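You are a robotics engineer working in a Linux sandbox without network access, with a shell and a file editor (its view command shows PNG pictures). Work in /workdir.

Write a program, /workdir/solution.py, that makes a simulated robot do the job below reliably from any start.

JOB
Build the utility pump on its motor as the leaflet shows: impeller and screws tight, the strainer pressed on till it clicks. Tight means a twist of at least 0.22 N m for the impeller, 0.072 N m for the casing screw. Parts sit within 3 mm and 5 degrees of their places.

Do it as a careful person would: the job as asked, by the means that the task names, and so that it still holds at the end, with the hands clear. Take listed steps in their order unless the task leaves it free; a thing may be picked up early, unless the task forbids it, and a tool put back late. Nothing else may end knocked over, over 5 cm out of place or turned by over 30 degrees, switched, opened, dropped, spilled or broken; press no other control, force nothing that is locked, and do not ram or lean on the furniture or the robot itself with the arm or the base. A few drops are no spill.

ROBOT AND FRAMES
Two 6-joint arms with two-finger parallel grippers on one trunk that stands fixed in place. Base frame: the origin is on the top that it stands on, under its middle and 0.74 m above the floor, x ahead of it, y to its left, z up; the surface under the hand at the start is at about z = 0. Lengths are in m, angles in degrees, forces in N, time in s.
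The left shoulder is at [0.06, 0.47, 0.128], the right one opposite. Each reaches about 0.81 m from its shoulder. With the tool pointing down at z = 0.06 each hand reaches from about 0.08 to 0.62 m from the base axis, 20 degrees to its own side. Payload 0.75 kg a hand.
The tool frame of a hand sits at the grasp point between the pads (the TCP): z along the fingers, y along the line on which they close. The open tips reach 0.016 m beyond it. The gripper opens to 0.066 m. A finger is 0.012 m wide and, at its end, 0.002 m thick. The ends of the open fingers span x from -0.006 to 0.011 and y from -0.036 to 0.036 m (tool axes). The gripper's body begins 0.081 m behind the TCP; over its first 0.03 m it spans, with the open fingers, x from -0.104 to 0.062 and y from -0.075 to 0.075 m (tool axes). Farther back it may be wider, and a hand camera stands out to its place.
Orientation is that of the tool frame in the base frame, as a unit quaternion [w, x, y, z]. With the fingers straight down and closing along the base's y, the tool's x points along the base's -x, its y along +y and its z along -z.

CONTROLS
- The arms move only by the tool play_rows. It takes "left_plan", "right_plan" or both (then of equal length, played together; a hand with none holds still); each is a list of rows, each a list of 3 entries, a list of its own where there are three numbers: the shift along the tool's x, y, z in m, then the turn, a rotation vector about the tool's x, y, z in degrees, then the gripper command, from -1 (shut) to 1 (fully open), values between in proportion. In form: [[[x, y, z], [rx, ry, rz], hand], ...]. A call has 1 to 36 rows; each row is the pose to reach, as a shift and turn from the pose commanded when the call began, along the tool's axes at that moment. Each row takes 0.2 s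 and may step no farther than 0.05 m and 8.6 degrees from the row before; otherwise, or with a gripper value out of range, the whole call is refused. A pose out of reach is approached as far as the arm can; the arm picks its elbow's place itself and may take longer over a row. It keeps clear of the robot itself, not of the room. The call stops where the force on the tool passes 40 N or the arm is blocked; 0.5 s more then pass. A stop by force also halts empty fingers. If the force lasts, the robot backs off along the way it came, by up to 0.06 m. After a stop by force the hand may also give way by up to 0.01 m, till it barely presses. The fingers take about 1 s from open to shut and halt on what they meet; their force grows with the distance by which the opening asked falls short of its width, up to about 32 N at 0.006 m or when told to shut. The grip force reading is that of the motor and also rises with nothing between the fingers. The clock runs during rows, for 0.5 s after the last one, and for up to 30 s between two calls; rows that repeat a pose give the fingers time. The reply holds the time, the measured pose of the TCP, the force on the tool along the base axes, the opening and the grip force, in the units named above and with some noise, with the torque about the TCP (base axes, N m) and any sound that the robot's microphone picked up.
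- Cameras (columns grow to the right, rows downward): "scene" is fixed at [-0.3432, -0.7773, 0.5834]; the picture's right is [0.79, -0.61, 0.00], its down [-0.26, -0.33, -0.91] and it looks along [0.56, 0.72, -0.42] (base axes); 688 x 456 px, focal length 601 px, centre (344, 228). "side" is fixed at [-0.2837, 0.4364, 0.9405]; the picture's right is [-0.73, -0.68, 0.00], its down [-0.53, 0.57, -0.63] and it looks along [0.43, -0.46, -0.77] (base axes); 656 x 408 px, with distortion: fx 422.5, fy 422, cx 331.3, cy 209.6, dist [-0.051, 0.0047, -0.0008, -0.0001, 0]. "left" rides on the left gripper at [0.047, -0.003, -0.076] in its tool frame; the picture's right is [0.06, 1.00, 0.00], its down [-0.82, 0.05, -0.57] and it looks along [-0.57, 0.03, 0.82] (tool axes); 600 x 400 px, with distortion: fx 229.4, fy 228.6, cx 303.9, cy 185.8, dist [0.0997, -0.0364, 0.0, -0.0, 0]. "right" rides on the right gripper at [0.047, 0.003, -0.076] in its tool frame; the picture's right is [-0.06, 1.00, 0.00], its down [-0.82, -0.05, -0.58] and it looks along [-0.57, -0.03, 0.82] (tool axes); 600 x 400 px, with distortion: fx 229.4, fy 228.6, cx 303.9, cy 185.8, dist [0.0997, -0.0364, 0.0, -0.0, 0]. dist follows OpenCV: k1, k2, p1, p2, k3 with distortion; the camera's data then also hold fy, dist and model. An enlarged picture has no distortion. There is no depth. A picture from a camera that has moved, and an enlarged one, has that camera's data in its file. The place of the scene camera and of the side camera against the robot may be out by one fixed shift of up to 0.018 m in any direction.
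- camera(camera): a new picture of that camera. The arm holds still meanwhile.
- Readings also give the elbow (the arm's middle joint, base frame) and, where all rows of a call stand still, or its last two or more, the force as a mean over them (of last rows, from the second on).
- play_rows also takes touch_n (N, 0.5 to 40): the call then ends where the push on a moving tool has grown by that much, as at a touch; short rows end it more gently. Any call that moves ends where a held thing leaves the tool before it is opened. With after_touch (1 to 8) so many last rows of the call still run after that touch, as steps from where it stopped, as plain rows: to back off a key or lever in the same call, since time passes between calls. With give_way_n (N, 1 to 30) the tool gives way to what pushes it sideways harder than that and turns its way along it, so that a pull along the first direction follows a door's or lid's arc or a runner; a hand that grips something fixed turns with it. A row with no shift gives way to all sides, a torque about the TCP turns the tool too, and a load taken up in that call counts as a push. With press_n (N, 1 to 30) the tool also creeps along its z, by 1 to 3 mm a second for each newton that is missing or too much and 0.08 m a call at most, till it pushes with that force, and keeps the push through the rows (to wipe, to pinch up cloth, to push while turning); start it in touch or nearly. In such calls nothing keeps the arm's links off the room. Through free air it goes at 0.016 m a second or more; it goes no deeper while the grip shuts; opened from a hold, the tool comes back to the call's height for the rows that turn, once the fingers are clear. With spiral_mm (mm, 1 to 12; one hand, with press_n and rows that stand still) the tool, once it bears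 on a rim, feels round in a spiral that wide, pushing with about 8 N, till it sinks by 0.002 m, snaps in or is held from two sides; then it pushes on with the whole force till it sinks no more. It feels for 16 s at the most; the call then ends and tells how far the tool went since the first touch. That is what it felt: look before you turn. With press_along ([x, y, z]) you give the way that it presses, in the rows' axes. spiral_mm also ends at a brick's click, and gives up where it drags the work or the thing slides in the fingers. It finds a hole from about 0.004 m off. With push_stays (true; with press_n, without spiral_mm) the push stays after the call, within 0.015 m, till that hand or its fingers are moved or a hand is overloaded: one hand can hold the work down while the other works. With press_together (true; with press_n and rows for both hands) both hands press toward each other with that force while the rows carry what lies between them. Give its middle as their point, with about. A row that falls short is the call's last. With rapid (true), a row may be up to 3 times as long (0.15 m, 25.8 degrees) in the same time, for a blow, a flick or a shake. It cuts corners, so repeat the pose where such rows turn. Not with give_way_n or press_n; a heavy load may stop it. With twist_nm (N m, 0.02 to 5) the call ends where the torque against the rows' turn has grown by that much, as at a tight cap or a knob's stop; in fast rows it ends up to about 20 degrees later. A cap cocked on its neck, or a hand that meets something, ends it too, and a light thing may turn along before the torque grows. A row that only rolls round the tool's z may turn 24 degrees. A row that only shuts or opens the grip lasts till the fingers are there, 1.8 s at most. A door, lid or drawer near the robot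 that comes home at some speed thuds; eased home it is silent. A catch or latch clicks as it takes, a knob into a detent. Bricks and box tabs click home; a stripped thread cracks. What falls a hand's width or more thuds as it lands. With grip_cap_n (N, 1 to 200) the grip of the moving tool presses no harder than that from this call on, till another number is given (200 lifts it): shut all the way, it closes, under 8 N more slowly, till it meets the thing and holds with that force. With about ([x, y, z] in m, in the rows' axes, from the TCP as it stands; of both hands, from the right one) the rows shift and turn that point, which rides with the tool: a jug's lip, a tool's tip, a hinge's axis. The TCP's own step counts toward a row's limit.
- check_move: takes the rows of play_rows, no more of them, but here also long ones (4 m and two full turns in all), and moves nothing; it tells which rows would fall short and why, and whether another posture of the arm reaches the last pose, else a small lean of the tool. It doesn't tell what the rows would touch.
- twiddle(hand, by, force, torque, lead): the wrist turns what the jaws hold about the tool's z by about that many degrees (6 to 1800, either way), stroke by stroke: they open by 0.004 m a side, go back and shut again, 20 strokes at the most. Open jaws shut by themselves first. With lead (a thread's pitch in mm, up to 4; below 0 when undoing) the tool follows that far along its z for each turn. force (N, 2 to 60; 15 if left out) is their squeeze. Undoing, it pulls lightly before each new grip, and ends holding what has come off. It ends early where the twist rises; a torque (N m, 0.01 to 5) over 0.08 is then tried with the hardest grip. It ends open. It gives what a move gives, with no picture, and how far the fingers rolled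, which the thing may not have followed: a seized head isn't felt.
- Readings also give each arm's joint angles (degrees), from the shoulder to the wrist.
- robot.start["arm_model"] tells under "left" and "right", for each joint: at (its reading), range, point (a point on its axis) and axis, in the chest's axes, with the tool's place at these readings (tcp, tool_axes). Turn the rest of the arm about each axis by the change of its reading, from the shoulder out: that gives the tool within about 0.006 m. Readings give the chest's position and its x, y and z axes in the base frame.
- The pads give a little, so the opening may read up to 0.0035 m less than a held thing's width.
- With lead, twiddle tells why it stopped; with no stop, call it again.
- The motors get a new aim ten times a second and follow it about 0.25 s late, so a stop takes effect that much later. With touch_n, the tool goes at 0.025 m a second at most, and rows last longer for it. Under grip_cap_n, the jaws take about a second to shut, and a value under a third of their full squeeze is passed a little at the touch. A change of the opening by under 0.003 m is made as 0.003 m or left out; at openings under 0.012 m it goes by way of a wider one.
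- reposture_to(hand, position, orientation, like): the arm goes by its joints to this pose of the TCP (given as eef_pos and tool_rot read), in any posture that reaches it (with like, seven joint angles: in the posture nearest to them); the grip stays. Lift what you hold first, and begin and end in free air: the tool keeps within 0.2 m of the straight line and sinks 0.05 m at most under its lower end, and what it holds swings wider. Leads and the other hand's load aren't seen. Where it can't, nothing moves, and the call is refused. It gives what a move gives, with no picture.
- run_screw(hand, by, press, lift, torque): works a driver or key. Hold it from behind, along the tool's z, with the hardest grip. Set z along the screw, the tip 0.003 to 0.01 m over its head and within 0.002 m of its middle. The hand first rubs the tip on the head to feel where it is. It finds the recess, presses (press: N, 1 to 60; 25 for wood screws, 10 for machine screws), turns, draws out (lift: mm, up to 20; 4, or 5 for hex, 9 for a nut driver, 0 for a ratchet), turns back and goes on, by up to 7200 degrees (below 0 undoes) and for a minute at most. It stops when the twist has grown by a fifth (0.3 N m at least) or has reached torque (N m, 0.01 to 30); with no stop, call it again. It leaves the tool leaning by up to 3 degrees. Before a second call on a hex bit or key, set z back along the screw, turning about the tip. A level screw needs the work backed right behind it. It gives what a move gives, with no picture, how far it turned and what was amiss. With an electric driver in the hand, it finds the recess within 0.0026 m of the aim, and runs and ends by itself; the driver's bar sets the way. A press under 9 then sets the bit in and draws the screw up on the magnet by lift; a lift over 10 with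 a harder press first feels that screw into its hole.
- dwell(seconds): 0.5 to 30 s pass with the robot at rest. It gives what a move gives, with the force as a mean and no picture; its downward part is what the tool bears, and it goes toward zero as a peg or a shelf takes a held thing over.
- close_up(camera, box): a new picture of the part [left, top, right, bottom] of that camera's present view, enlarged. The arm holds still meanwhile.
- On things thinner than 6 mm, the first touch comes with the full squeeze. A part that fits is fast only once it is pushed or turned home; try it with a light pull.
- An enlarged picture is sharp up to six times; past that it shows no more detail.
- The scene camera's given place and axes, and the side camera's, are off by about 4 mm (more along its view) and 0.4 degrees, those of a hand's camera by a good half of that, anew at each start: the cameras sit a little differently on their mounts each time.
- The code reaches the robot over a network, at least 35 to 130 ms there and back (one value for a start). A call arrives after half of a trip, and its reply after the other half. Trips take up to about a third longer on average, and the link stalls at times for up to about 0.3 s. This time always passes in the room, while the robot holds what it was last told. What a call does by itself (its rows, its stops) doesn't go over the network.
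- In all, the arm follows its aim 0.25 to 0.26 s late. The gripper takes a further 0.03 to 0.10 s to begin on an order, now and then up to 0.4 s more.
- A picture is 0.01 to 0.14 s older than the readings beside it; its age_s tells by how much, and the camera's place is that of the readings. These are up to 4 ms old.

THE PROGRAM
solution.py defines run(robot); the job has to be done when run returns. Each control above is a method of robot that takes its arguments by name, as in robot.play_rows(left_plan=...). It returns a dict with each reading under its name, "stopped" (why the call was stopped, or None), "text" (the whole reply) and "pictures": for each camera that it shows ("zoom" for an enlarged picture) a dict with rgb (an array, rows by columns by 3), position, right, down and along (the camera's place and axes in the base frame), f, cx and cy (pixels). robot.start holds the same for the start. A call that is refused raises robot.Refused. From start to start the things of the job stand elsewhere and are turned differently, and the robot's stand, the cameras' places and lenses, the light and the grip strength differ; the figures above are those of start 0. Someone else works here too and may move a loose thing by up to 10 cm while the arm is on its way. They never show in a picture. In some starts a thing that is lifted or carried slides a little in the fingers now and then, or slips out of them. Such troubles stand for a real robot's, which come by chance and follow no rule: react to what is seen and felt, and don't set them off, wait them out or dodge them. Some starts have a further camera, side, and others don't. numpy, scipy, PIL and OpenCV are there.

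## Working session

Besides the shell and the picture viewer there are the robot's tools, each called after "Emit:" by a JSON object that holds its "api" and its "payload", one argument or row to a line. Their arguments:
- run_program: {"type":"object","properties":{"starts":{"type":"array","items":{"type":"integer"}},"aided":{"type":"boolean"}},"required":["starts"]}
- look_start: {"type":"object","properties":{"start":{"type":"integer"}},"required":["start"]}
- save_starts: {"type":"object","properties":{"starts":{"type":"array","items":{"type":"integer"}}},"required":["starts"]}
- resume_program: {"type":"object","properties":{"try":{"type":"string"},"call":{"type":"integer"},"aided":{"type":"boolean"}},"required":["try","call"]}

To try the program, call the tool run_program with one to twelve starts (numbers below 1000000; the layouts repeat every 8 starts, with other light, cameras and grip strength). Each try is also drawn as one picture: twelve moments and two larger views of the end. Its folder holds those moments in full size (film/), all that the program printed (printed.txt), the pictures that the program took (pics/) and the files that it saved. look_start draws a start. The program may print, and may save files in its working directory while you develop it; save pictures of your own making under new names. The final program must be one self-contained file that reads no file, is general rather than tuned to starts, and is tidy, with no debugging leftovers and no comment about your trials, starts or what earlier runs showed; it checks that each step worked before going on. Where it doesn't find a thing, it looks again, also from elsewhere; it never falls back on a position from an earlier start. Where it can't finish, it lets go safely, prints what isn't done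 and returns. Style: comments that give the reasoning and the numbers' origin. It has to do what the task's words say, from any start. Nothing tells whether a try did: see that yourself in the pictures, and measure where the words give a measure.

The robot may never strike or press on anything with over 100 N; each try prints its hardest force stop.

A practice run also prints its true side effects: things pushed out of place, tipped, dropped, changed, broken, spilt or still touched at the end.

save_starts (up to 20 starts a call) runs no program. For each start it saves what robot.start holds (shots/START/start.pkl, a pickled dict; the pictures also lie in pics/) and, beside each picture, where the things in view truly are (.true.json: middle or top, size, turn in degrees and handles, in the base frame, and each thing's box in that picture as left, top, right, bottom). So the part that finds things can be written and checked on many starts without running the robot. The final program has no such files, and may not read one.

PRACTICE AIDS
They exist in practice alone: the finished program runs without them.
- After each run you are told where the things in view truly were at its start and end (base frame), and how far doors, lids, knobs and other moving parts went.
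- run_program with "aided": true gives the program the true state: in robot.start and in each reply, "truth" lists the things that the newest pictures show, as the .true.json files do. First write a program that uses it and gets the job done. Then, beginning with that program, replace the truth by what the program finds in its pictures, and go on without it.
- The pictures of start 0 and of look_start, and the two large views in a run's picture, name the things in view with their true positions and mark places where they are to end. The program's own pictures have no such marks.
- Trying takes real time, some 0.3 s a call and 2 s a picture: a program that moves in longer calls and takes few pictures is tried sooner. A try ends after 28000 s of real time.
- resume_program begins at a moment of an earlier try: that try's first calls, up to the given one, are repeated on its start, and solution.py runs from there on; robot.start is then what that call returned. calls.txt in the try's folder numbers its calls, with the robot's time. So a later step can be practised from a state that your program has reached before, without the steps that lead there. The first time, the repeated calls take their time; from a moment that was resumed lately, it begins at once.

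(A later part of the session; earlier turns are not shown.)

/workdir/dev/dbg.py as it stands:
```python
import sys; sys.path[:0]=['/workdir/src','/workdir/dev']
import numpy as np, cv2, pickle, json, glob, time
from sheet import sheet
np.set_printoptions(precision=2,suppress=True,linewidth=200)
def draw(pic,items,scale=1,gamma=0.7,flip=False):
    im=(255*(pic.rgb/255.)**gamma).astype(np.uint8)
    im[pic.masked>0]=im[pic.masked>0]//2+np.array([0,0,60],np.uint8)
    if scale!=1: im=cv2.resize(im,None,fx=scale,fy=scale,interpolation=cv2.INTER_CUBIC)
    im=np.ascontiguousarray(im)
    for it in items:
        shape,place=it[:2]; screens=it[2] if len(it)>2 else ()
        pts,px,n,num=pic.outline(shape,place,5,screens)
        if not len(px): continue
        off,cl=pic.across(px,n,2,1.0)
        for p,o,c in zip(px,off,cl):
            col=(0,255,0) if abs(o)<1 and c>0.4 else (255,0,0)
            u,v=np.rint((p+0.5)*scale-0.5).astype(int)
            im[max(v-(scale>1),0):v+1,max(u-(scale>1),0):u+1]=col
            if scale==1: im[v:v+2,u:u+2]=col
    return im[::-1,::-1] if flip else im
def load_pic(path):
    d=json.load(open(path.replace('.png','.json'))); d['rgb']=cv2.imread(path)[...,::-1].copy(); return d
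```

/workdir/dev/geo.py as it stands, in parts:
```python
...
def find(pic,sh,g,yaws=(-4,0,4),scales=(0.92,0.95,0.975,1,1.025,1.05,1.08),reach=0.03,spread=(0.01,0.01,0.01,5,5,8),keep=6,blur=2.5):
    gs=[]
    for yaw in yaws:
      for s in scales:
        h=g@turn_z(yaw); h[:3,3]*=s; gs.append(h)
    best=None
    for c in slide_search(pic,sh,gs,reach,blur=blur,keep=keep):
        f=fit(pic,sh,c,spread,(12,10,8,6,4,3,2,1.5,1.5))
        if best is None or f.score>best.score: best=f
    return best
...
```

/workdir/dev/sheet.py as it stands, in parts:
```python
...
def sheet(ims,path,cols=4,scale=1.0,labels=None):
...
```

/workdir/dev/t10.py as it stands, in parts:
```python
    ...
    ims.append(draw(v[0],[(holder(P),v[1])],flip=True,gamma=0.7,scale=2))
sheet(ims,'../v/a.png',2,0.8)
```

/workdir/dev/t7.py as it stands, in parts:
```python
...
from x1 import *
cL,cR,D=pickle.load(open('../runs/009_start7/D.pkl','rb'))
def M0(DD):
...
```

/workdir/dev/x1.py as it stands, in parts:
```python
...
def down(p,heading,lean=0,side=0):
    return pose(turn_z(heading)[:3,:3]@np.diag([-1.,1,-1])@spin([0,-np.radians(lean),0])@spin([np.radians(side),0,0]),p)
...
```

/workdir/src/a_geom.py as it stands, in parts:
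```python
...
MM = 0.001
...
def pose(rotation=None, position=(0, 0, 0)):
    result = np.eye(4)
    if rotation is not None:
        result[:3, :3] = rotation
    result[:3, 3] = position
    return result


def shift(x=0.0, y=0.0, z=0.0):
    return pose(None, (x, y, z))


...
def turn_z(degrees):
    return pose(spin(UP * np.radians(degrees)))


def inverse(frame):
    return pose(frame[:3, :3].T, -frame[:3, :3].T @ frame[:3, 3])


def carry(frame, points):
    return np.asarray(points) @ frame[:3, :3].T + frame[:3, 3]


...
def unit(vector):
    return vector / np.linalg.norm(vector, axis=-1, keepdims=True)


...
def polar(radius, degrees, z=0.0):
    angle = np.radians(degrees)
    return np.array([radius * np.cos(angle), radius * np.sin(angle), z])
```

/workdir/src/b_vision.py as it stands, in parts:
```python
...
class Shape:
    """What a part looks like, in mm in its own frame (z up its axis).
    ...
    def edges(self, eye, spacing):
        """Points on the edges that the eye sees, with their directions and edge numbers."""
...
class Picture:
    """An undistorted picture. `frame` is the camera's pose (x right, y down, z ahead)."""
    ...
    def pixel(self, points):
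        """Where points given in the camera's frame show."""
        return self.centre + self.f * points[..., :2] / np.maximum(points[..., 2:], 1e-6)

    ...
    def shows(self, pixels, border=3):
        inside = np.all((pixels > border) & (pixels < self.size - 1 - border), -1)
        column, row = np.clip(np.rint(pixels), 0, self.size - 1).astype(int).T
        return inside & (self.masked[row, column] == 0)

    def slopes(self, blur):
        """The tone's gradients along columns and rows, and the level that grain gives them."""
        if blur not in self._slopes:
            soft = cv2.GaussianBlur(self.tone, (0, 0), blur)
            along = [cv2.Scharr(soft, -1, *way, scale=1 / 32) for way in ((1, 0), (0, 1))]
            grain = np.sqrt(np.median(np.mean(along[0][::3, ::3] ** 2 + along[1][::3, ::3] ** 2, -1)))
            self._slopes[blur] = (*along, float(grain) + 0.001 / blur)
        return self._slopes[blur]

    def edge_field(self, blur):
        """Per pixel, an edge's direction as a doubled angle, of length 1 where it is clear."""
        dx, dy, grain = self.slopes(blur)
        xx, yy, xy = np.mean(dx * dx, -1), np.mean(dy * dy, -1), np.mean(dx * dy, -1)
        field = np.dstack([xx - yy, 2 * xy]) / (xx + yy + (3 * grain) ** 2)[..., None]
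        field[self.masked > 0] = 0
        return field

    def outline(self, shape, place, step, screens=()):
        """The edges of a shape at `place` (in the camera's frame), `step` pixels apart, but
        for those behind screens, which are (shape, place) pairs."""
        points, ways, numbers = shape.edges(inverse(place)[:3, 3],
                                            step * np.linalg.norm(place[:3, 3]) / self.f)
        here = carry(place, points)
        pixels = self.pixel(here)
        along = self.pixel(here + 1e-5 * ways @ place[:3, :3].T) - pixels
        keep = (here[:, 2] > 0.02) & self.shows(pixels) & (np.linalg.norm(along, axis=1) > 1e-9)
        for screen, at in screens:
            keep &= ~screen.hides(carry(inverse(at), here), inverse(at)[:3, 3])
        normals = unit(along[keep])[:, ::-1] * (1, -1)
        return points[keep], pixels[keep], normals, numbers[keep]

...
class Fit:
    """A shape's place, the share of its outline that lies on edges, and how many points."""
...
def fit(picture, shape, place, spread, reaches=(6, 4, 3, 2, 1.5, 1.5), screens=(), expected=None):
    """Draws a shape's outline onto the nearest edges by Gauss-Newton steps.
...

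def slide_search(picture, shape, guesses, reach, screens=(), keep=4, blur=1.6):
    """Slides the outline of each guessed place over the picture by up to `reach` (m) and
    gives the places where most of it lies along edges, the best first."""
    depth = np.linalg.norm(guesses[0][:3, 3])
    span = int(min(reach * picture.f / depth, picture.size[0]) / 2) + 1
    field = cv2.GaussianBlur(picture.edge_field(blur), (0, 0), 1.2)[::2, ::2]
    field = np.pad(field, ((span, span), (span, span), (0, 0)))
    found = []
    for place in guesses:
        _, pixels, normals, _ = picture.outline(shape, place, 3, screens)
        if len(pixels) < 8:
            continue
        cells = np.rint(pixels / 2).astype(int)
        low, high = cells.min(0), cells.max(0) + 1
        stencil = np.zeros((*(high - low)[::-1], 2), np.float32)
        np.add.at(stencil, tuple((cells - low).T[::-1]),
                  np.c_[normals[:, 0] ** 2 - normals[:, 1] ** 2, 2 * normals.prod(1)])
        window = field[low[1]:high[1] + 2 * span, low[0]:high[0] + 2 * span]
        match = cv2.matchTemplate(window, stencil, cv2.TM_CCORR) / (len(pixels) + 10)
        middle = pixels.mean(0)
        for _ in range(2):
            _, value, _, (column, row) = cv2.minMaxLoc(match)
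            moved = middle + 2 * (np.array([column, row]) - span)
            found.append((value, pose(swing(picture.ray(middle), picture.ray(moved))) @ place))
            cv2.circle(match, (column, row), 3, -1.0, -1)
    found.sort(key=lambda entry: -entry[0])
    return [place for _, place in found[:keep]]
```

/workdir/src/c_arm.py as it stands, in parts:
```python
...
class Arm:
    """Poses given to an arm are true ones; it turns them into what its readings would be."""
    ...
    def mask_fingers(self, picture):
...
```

```bash
cd /workdir; python3 - <<'E'
import re
s=open('src/b_vision.py').read()
s=s.replace('''            grain = np.sqrt(np.median(np.mean(along[0][::3, ::3] ** 2 + along[1][::3, ::3] ** 2, -1)))
''','''            power = np.mean(along[0][::3, ::3] ** 2 + along[1][::3, ::3] ** 2, -1)
            grain = np.sqrt(np.median(np.append(power[self.masked[::3, ::3] == 0], 0)))
''')
s=s.replace('''    def outline(self, shape''','''    def overhead(self, scale, low, high):
        """The bench between two corners as the same eye would see it looking straight down."""
        eye = self.frame[:3, 3]
        columns, rows = ((np.array(high) - low) / scale).astype(int)
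        axes = np.diag([1.0, -1.0, -1.0])
        f, cx, cy = eye[2] / scale, (eye[0] - low[0]) / scale, (high[1] - eye[1]) / scale
        own = np.array([[self.f, 0, self.centre[0]], [0, self.f, self.centre[1]], [0, 0, 1]])
        back = own @ self.frame[:3, :3].T @ axes @ np.array([[1, 0, 0.5 - cx], [0, 1, 0.5 - cy], [0, 0, f]])
        flags = cv2.INTER_LINEAR | cv2.WARP_INVERSE_MAP
        rgb = cv2.warpPerspective(self.rgb, back, (columns, rows), flags=flags, borderMode=cv2.BORDER_REPLICATE)
        result = Picture(dict(rgb=rgb, f=f, cx=cx, cy=cy, position=eye, right=axes[0], down=axes[1], along=axes[2]))
        result.masked = cv2.warpPerspective(self.masked, back, (columns, rows), flags=flags, borderValue=1)
        result.masked[np.tensordot(back[2, :2], np.indices((rows, columns))[::-1], 1) + back[2, 2] <= 0] = 1
        return result

    def colour(self, place, points):
        """The median log colour at points of a frame (given in the camera's), or None."""
        pixels = self.pixel(carry(place, points))
        columns, rows = np.rint(pixels[self.shows(pixels)]).astype(int).T
        return np.median(self.tone[rows, columns], 0) if len(rows) > len(points) / 4 else None

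    def outline(self, shape''')
i=s.index('def slide_search')
s=s[:i]+'''def slide_search(picture, shape, guesses, reach, screens=(), keep=4, blur=1.6):
    """Slides the outline of each guessed place over the picture by up to `reach` (m). Gives
    the best matches as (share of the outline on edges, the guess, the ray to its origin)."""
    depth = np.linalg.norm(guesses[0][:3, 3])
    span = int(min(reach * picture.f / depth, picture.size.max()) / 2) + 1
    field = cv2.GaussianBlur(picture.edge_field(blur), (0, 0), 1.2)[::2, ::2]
    height, width = field.shape[:2]
    found = []
    for place in guesses:
        _, pixels, normals, _ = picture.outline(shape, place, 3, screens, anywhere=reach > 1)
        if len(pixels) < 8:
            continue
        cells = np.rint(pixels / 2).astype(int)
        low, size = cells.min(0), np.ptp(cells, axis=0) + 1
        stencil = np.zeros((*size[::-1], 2), np.float32)
        np.add.at(stencil, tuple((cells - low).T[::-1]),
                  np.c_[normals[:, 0] ** 2 - normals[:, 1] ** 2, 2 * normals.prod(1)])
        padded = np.pad(field, ((size[1], size[1]), (size[0], size[0]), (0, 0)))
        first = np.maximum(low - span, -size) if reach < 1 else -size
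        last = np.minimum(low + span, (width, height)) if reach < 1 else np.array([width, height])
        window = padded[first[1] + size[1]:last[1] + 2 * size[1], first[0] + size[0]:last[0] + 2 * size[0]]
        match = cv2.matchTemplate(window, stencil, cv2.TM_CCORR) / (len(pixels) + 10)
        for _ in range(2 if len(guesses) > 1 else keep):
            _, value, _, at = cv2.minMaxLoc(match)
            found.append((value, place, picture.ray(picture.pixel(place[:3, 3]) + 2 * (at + first - low))))
            cv2.circle(match, at, 3 if reach < 1 else int(size.min() / 3) + 2, -1.0, -1)
    found.sort(key=lambda entry: -entry[0])
    return found[:keep]


def spot(picture, shape, guess, reach, spread, turns=(0,), scales=(1,), screens=(), level=True):
    """The best fit of a shape within `reach` of a guessed place (all in the camera's frame).

    The guess is tried at several turns about its axis and distances from the eye. With
    `level`, a match that lies to one side stays at the height of the guess.
    """
    guesses = [pose(guess[:3, :3], guess[:3, 3] * scale) @ turn_z(turn) for turn in turns for scale in scales]
    best = Fit(guess, 0.0, 0)
    for _, place, ray in slide_search(picture, shape, guesses, reach, screens, 5, 2.0):
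        axis = place[:3, 2] if level else unit(place[:3, 3])
        moved = pose(place[:3, :3], ray * (place[:3, 3] @ axis) / (ray @ axis))
        tried = fit(picture, shape, moved, spread, (10, 7, 5, 3, 2, 1.5, 1.5), screens)
        best = tried if tried.score * min(tried.count, 40) > best.score * min(best.count, 40) else best
    return best
'''
s=s.replace('''def outline(self, shape, place, step, screens=()):''','''def outline(self, shape, place, step, screens=(), anywhere=False):''')
s=s.replace('''keep = (here[:, 2] > 0.02) & self.shows(pixels) & (''','''keep = (here[:, 2] > 0.02) & (anywhere | self.shows(pixels)) & (''')
s=s.replace('''        points, ways, numbers = shape.edges(inverse(place)[:3, 3],
                                            step * np.linalg.norm(place[:3, 3]) / self.f)''','''        distance = max(np.linalg.norm(place[:3, 3]), 0.08)
        points, ways, numbers = shape.edges(inverse(place)[:3, 3], step * distance / self.f)''')
open('src/b_vision.py','w').write(s)
g=open('dev/geo.py').read()
g=g.replace('''    for c in slide_search(pic,sh,gs,reach,blur=blur,keep=keep):
''','''    for _,c,ray in slide_search(pic,sh,gs,reach,blur=blur,keep=keep):
        c=pose(c[:3,:3],unit(ray)*np.linalg.norm(c[:3,3]))
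''')
open('dev/geo.py','w').write(g)
E
cat > src/d_parts.py <<'E'
from c_arm import *  # BUILD-DROP


# ---------------------------------------------------------------------------------------
# The parts, in mm. Their sizes were measured by fitting these shapes to close pictures
# taken from several sides. Each frame has its origin in the middle of the part's foot.
# ---------------------------------------------------------------------------------------

def round_shape(circles, tubes=(), sides=()):
    """A shape about one axis, from (z, radius), (inner, outer, bottom, top) and (radius, bottom, top)."""
    return Shape(tubes=[(0, 0, *row) for row in tubes], circles=[(0, 0, *row) for row in circles],
                 sides=[(0, 0, *row) for row in sides])


def block_shape(length, width, top):
    corners = [(length / 2 * a, width / 2 * b) for a, b in ((1, 1), (-1, 1), (-1, -1), (1, -1))]
    rims = [((*corners[i - 1], z), (*corners[i], z)) for i in range(4) for z in (0, top)]
    return Shape(boxes=[(-length / 2, length / 2, -width / 2, width / 2, 0, top)],
                 lines=rims + [((*corner, 0), (*corner, top)) for corner in corners])


# The motor's origin is on top of its flange, with x toward the back ear. The ears aren't
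# evenly spaced, so the casing fits in one way only.
FLANGE_HEIGHT = 100 * MM
EARS = [polar(60, degrees)[:2] for degrees in (0, 125, -125)]
SHAFT_TOP = 27.5 * MM
MOTOR_EARS = Shape(tubes=[(*ear, 0, 7.1, -14, 0) for ear in EARS] + [(0, 0, 0, 54.5, -14.2, 0)],
                   circles=[(*ear, z, r) for ear in EARS for z, r in ((-0.1, 7.1), (-0.6, 2.7))],
                   sides=[(*ear, 7.1, -14, 0) for ear in EARS])
MOTOR = MOTOR_EARS + round_shape(
    [(0, 54.45), (-14.2, 54.45), (8.95, 39.35), (8.95, 41.4), (27.5, 3), (1.9, 15.35), (1.9, 12.05)],
    [(39.35, 43.5, 0, 6), (39.35, 41.4, 0, 8.95), (0, 4, 0, 27.5), (12.05, 15.35, 0, 1.9)],
    [(4, 1, 20), (54.45, -14.2, 0)])


class Part:
    """A loose part. `outline` is what shows from straight above, at height `top`. `face`
    is a ring (radius, z) on the part whose colour, against the bench's, `tint` must accept."""

    def __init__(self, name, shape, radius, top, outline, face, tint, rests=0.0, turns=(0,)):
        self.name, self.shape, self.outline, self.tint, self.turns = name, shape, outline, tint, turns
        self.radius, self.top, self.rests = radius * MM, top * MM, rests * MM
        self.face = np.array([polar(face[0], degrees, face[1]) for degrees in range(0, 360, 10)]) * MM
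        self.around = np.array([polar(radius * 1.2 + 12, degrees, -rests) for degrees in range(0, 360, 10)]) * MM

    def contrast(self, picture, place):
        """How much brighter, redder and yellower than the bench it is, in log units."""
        own, bench = picture.colour(place, self.face), picture.colour(place, self.around)
        if own is None or bench is None:
            return None
        red, green, blue = own - bench
        return green, red - green, green - blue

    def looks_right(self, picture, place):
        contrast = self.contrast(picture, place)
        return contrast is not None and self.tint(*contrast)


def rings(*radii):
    return round_shape([(0, radius) for radius in radii])


SEAT = Part("seal seat", round_shape([(10, 10.83), (10, 5.33), (9.2, 4.5), (0.3, 11)],
                                     [(4.5, 11, 0, 9.2), (5.33, 10.83, 0, 10)], [(11, 1, 9)]),
            11, 10, rings(11, 5), (8, 10), lambda bright, red, yellow: bright > 0.1 and abs(red) < 0.2)
SEAL = Part("shaft seal", round_shape([(11, 9.39), (11, 5.22), (10.2, 4.38), (0.3, 9.5)],
                                      [(4.38, 9.5, 0, 10.2), (5.22, 9.39, 0, 11)], [(9.5, 1, 10)]),
            9.5, 11, rings(9.5), (7.3, 11), lambda bright, red, yellow: bright < -0.3 and abs(red) < 0.25)
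IMPELLER = Part("impeller", round_shape([(0, 27.5), (1.9, 27.5), (11.5, 7.35), (11.5, 4.2)],
                                        [(0, 27.5, 0, 1.9), (4.2, 7.35, 0, 12)]),
                27.5, 7, rings(27.5), (17, 6), lambda bright, red, yellow: yellow > 0.05 and red < 0.25)
GASKET = Part("gasket", round_shape([(z, r) for z in (0, 3.6) for r in (43.4, 49)], [(43.4, 49, 0, 3.6)]),
              49, 3, rings(43.4, 49), (46.2, 3), lambda bright, red, yellow: red > 0.3, rests=14)
CASING_EARS = Shape(tubes=[(*ear, 0, 7.4, 0, 35.2) for ear in EARS] + [(0, 0, 0, 50, 0, 35.6)],
                    circles=[(*ear, z, r) for ear in EARS for z, r in ((35.2, 7.4), (35.2, 2.84), (0, 7.4))],
                    sides=[(*ear, 7.4, 0, 35.2) for ear in EARS])
OUTLET = Shape(tubes=[(*polar(r, -55)[:2], 0, 14, 6, 33) for r in (52, 62, 72)])
CASING = Part("casing", CASING_EARS + OUTLET + round_shape(
    [(35.3, 50), (0, 50), (49.5, 13.9), (49.5, 18.8), (35.7, 18.8)], [(13.9, 18.8, 35.6, 49.5)],
    [(50, 0, 35.6), (18.8, 35.6, 49.5)]),
    50, 35.6, rings(50), (35, 35.6), lambda bright, red, yellow: bright < -0.3 and abs(red) < 0.25)
STRAINER = Part("strainer", round_shape([(0, 26), (24, 25.1), (22.5, 26), (7, 26)],
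                                        [(0, 26, 0, 22.5), (0, 25.1, 0, 24)], [(26, 0, 22.5)]),
                26, 24, rings(25.5), (15, 24), lambda bright, red, yellow: abs(red) < 0.15 and abs(yellow) < 0.15)
SCREW_LENGTH = 49 * MM
SCREW = round_shape([(45, 4.5), (48, 4.5), (49, 3.4), (0.3, 2.4)], [(0, 2.5, 0, 45), (0, 4.5, 45, 48), (0, 3.4, 48, 49)],
                    [(2.5, 1, 45), (4.5, 45, 48)])
HOLDER_HOLES = [shift(x * MM, 0, 4 * MM) for x in (-40, 0, 40)]
HOLDER = Part("screw holder", block_shape(125, 40, 24) + Shape(circles=[(x, 0, 24, 3) for x in (-40, 0, 40)]),
              62, 24, block_shape(125, 40, 0.01), (14, 24), lambda bright, red, yellow: abs(red) < 0.2,
              turns=range(0, 180, 5))
DRIVER = Part("driver", round_shape([(96, 17)]), 17, 96, rings(17), (8, 100),
              lambda bright, red, yellow: yellow > 0.45)
MOTOR_TOP = Part("motor", MOTOR, 54.5, 4, rings(54.5, 40.4), (28, 0), lambda *_: True, rests=100)
E
cat > src/e_find.py <<'E'
from d_parts import *  # BUILD-DROP


# ---------------------------------------------------------------------------------------
# Finding things on the bench
# ---------------------------------------------------------------------------------------

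BENCH_LOW, BENCH_HIGH = (-0.22, -0.62), (0.56, 0.62)  # a little more than the arms reach


def candidates(overhead, part, keep=3):
    """Where a picture, turned to look straight down, has the part's outline and colour."""
    eye, height = overhead.frame[:3, 3], part.rests + part.top
    guesses = [inverse(overhead.frame) @ shift(*eye[:2], height) @ turn_z(turn) for turn in part.turns]
    found = []
    for value, guess, ray in slide_search(overhead, part.outline, guesses, np.inf, keep=12):
        place = pose(guess[:3, :3], ray * (eye[2] - height)) @ shift(z=-part.top)
        if value > 0.12 and part.looks_right(overhead, place):
            place = overhead.frame @ place
            if all(np.linalg.norm(place[:3, 3] - other[:3, 3]) > part.radius for _, other in found):
                found.append((value, place))
    return found[:keep]
E
cd dev; cat > t11.py <<'E'
from dbg import *
import x1
from e_find import *
cL,cR,D=pickle.load(open('../runs/009_start7/D.pkl','rb'))
ims=[]
for i in range(50,56):
    pic=Picture(D[i]['zoom']); print(i,D[i]['tag'],D[i]['hand'],pic.f,pic.frame[:3,3])
    class A: opening=D[i]['w']; mount=inverse(D[i]['read'])@pic.frame
    Arm.mask_fingers(A,pic)
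    t=time.time(); ov=pic.overhead(0.001,BENCH_LOW,BENCH_HIGH)
    im=draw(ov,[])
    for part in (MOTOR_TOP,SEAT,SEAL,IMPELLER,GASKET,CASING,STRAINER,HOLDER,DRIVER):
        for v,p in candidates(ov,part):
            print('  ',part.name,'%.2f'%v,p[:3,3]*1000,np.array(part.contrast(ov,inverse(ov.frame)@p)))
            cv2.putText(im,'%s %.2f'%(part.name,v),tuple(ov.pixel(carry(inverse(ov.frame),p[:3,3])).astype(int)),0,0.7,(255,0,255),2)
    print(time.time()-t); ims.append(im)
sheet(ims,'../v/a.png',3,0.75)
E
python3 t11.py
```

```text
50 survey right 232.7 [ 0.15 -0.27  0.35]
   motor 0.18 [ 249.74 -211.61  100.  ] [-0.84 -0.   -0.03]
   motor 0.17 [193.54 -62.68 100.  ] [-0.42  0.11 -0.13]
   seal seat 0.36 [ 288.25 -183.4     0.  ] [ 0.18 -0.02  0.01]
   seal seat 0.31 [263.   -41.58   0.  ] [0.16 0.08 0.21]
   seal seat 0.22 [222.2  -43.52   0.  ] [0.14 0.12 0.06]
   shaft seal 0.39 [ 247.18 -146.84    0.  ] [-0.51 -0.    0.01]
   shaft seal 0.31 [ 249.12 -243.69    0.  ] [-0.66  0.01 -0.02]
   shaft seal 0.27 [274.3  124.35   0.  ] [-0.36 -0.02 -0.1 ]
   impeller 0.32 [181.64 -10.21   0.  ] [0.24 0.03 0.23]
   impeller 0.19 [232.6  -25.89   0.  ] [-0.04  0.2   0.19]
   casing 0.33 [ 281.74 -193.15    0.  ] [-0.72 -0.01 -0.05]
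   casing 0.19 [ 116.48 -473.38    0.  ] [-0.49  0.02 -0.02]
   strainer 0.63 [ 234.3  -397.25    0.  ] [ 0.14 -0.02 -0.03]
   strainer 0.35 [180.28 -22.85   0.  ] [-0.02  0.12  0.11]
   strainer 0.31 [ 288.31 -186.77    0.  ] [-0.16  0.02  0.  ]
   screw holder 0.34 [ 185.87 -538.82    0.  ] [ 0.07  0.   -0.  ]
   screw holder 0.32 [ 279.   -542.54    0.  ] [0.04 0.   0.  ]
   screw holder 0.32 [206.36 -47.06   0.  ] [-0.07  0.19  0.37]
1.7794382572174072
51 survey right 232.7 [ 0.2  -0.32  0.35]
   motor 0.16 [ 263.11 -217.43  100.  ] [-0.8  -0.   -0.03]
   motor 0.12 [  71.23 -306.32  100.  ] [-0.   -0.02  0.12]
   seal seat 0.30 [ 286.19 -178.22    0.  ] [ 0.2  -0.02  0.01]
   seal seat 0.26 [  16.07 -277.33    0.  ] [0.27 0.14 0.39]
   seal seat 0.22 [  68.54 -255.96    0.  ] [ 0.11 -0.03 -0.03]
   shaft seal 0.28 [ 247.18 -240.63    0.  ] [-0.56  0.   -0.  ]
   shaft seal 0.26 [ 355.69 -182.5     0.  ] [-0.7   0.01 -0.01]
   shaft seal 0.24 [ 313.06 -260.01    0.  ] [-0.59  0.01 -0.04]
   impeller 0.37 [  14.49 -275.03    0.  ] [0.21 0.15 0.71]
   impeller 0.35 [232.09 395.41   0.  ] [ 0.37 -0.01  0.21]
   gasket 0.51 [244.39 391.98  14.  ] [-0.35  0.46  0.1 ]
   casing 0.35 [ 283.12 -192.11    0.  ] [-0.72  0.02 -0.03]
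   strainer 0.34 [230.35 377.23   0.  ] [-0.07  0.06 -0.  ]
   strainer 0.32 [254.59 401.46   0.  ] [ 0.11 -0.06 -0.14]
   strainer 0.29 [ 290.   -185.72    0.  ] [-0.03 -0.01  0.02]
   screw holder 0.40 [  34.63 -148.43    0.  ] [-0.4  -0.01 -0.03]
   screw holder 0.34 [250.86 351.13   0.  ] [ 0.19  0.03 -0.05]
   screw holder 0.32 [  21.58 -273.33    0.  ] [0.17 0.14 0.63]
1.640279769897461
52 survey right 232.7 [ 0.24 -0.3   0.35]
   motor 0.31 [  77.97 -452.19  100.  ] [-0.44  0.04  0.04]
   motor 0.22 [ 271.25 -215.19  100.  ] [-0.53  0.01 -0.05]
   motor 0.15 [ 117.47 -397.18  100.  ] [-0.88  0.01  0.  ]
   seal seat 0.28 [260.18 -41.02   0.  ] [0.16 0.07 0.25]
   seal seat 0.26 [ 285.44 -179.      0.  ] [ 0.14 -0.03  0.05]
   seal seat 0.20 [219.37 -42.97   0.  ] [0.12 0.16 0.03]
   shaft seal 0.33 [ 246.55 -241.35    0.  ] [-0.53  0.04 -0.02]
   shaft seal 0.31 [  85.72 -303.35    0.  ] [-0.64 -0.02  0.  ]
   shaft seal 0.30 [ 246.55 -128.96    0.  ] [-0.64  0.01 -0.03]
   impeller 0.28 [  99.62 -454.39    0.  ] [-0.67  0.    0.06]
   impeller 0.22 [  40.81 -528.88    0.  ] [-0.59  0.01  0.07]
   casing 0.47 [ 280.16 -191.3     0.  ] [-0.62 -0.   -0.05]
   casing 0.26 [  85.94 -439.46    0.  ] [-0.42  0.01  0.06]
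   strainer 0.29 [ 106.45 -444.72    0.  ] [-0.46  0.02  0.06]
   strainer 0.24 [ -63.17 -459.63    0.  ] [ 0.53 -0.02 -0.04]
   strainer 0.24 [  87.81 -424.22    0.  ] [-0.35  0.04  0.03]
   screw holder 0.40 [ -51.99 -562.16    0.  ] [-0.27  0.02  0.02]
   screw holder 0.38 [ 125.09 -396.26    0.  ] [-0.34  0.01 -0.02]
   screw holder 0.34 [  57.99 -377.62    0.  ] [-0.39  0.02  0.  ]
1.6414799690246582
53 survey left 232.7 [0.15 0.27 0.36]
   motor 0.30 [215.73 341.16 100.  ] [-0.38  0.51  0.11]
   motor 0.29 [158.9   18.64 100.  ] [ 0.63 -0.26 -0.41]
   motor 0.23 [175.95 103.89 100.  ] [-0.57  0.18  0.15]
   seal seat 0.32 [233.46 365.92   0.  ] [ 0.29 -0.01 -0.02]
   seal seat 0.30 [243.18 -83.22   0.  ] [ 0.12 -0.02 -0.02]
   seal seat 0.27 [256.79 344.53   0.  ] [ 0.26 -0.08 -0.  ]
   shaft seal 0.26 [240.98 -64.76   0.  ] [-0.38 -0.    0.04]
   impeller 0.38 [247.89 354.98   0.  ] [ 0.38 -0.12  0.12]
   impeller 0.32 [171.41  68.68   0.  ] [-0.06  0.19  0.28]
   impeller 0.31 [279.27 149.08   0.  ] [-0.21  0.04  0.15]
   gasket 0.69 [245.16 360.16  14.  ] [-0.48  0.7   0.16]
   casing 0.27 [187.83  70.51   0.  ] [-0.54  0.21  0.07]
   casing 0.18 [133.78 420.05   0.  ] [-0.42 -0.03 -0.02]
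   casing 0.15 [191.44  14.66   0.  ] [-0.36  0.15  0.01]
   strainer 0.36 [243.25 350.82   0.  ] [0.29 0.01 0.08]
   strainer 0.32 [170.46  78.33   0.  ] [-0.13  0.13  0.11]
   strainer 0.31 [273.11 154.85   0.  ] [-0.21  0.04  0.15]
   screw holder 0.46 [168.6  455.33   0.  ] [-0.39 -0.02 -0.02]
   screw holder 0.33 [224.59  -1.92   0.  ] [-0.36  0.13  0.14]
1.654637336730957
54 survey left 232.7 [0.2  0.32 0.36]
   motor 0.20 [350.39 271.23 100.  ] [0.27 0.02 0.01]
   motor 0.20 [445.36 271.23 100.  ] [0.09 0.   0.01]
   seal seat 0.64 [ 36.49 230.52   0.  ] [ 0.36 -0.   -0.03]
   seal seat 0.37 [ 223.12 -103.84    0.  ] [ 0.24 -0.02 -0.05]
   shaft seal 0.46 [-42.52 172.62   0.  ] [-0.83  0.01 -0.03]
   shaft seal 0.33 [391.68 211.39   0.  ] [-0.44  0.21  0.37]
   shaft seal 0.32 [ 234.67 -315.85    0.  ] [-0.32 -0.01  0.01]
   impeller 0.36 [403.74 180.75   0.  ] [-0.74  0.09  0.18]
   impeller 0.27 [252.76 345.45   0.  ] [-0.04  0.19  0.36]
   impeller 0.22 [270.41 159.18   0.  ] [-0.13  0.06  0.15]
   gasket 0.25 [243.52 359.9   14.  ] [-0.51  0.76  0.16]
   casing 0.22 [402.96 161.35   0.  ] [-0.46  0.09  0.05]
   strainer 0.41 [ 231.35 -290.17    0.  ] [-0.06  0.   -0.03]
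   strainer 0.36 [393.65 187.41   0.  ] [-0.49 -0.01  0.15]
   strainer 0.33 [ 225.75 -180.1     0.  ] [-0.26  0.   -0.  ]
   screw holder 0.35 [369.4  239.65   0.  ] [0.25 0.03 0.02]
   screw holder 0.32 [ 162.32 -495.38    0.  ] [-1.14  0.05  0.02]
   screw holder 0.32 [464.54 327.33   0.  ] [-0.64 -0.01  0.02]
1.594630241394043
55 survey left 232.7 [0.24 0.3  0.36]
   motor 0.24 [ 95.18 451.36 100.  ] [-0.21  0.03  0.02]
   motor 0.19 [191.54 109.85 100.  ] [-0.67  0.29  0.21]
   motor 0.19 [122.1  390.42 100.  ] [-0.57 -0.27 -0.19]
   seal seat 0.17 [166.37  67.51   0.  ] [ 0.12 -0.02  0.  ]
   seal seat 0.17 [216.92  92.79   0.  ] [0.11 0.11 0.08]
   shaft seal 0.33 [ -7.87 442.28   0.  ] [-0.39  0.02 -0.01]
   shaft seal 0.19 [-38.88 508.18   0.  ] [-0.32  0.01  0.05]
   shaft seal 0.19 [282.88 137.96   0.  ] [-0.37  0.06  0.15]
   impeller 0.30 [273.59 151.8    0.  ] [-0.17  0.04  0.1 ]
   impeller 0.26 [220.65  79.26   0.  ] [0.   0.21 0.24]
   impeller 0.24 [148.1   61.61   0.  ] [0.21 0.04 0.12]
   gasket 0.26 [242.11 361.66  14.  ] [-0.5   0.74  0.15]
   casing 0.26 [108.67 404.93   0.  ] [-0.53  0.03 -0.03]
   casing 0.24 [245.5  359.92   0.  ] [-0.44  0.2   0.16]
   casing 0.17 [193.29  14.23   0.  ] [-0.39  0.17 -0.08]
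   strainer 0.30 [-47.12 528.22   0.  ] [-0.09 -0.04  0.02]
   strainer 0.29 [273.74 156.99   0.  ] [-0.19  0.04  0.11]
   strainer 0.28 [-43.39 470.39   0.  ] [ 0.34  0.02 -0.01]
   screw holder 0.57 [-13.54 552.47   0.  ] [-0.14 -0.02  0.02]
   screw holder 0.35 [ 98.39 380.85   0.  ] [-0.87  0.02 -0.03]
1.6241369247436523
```

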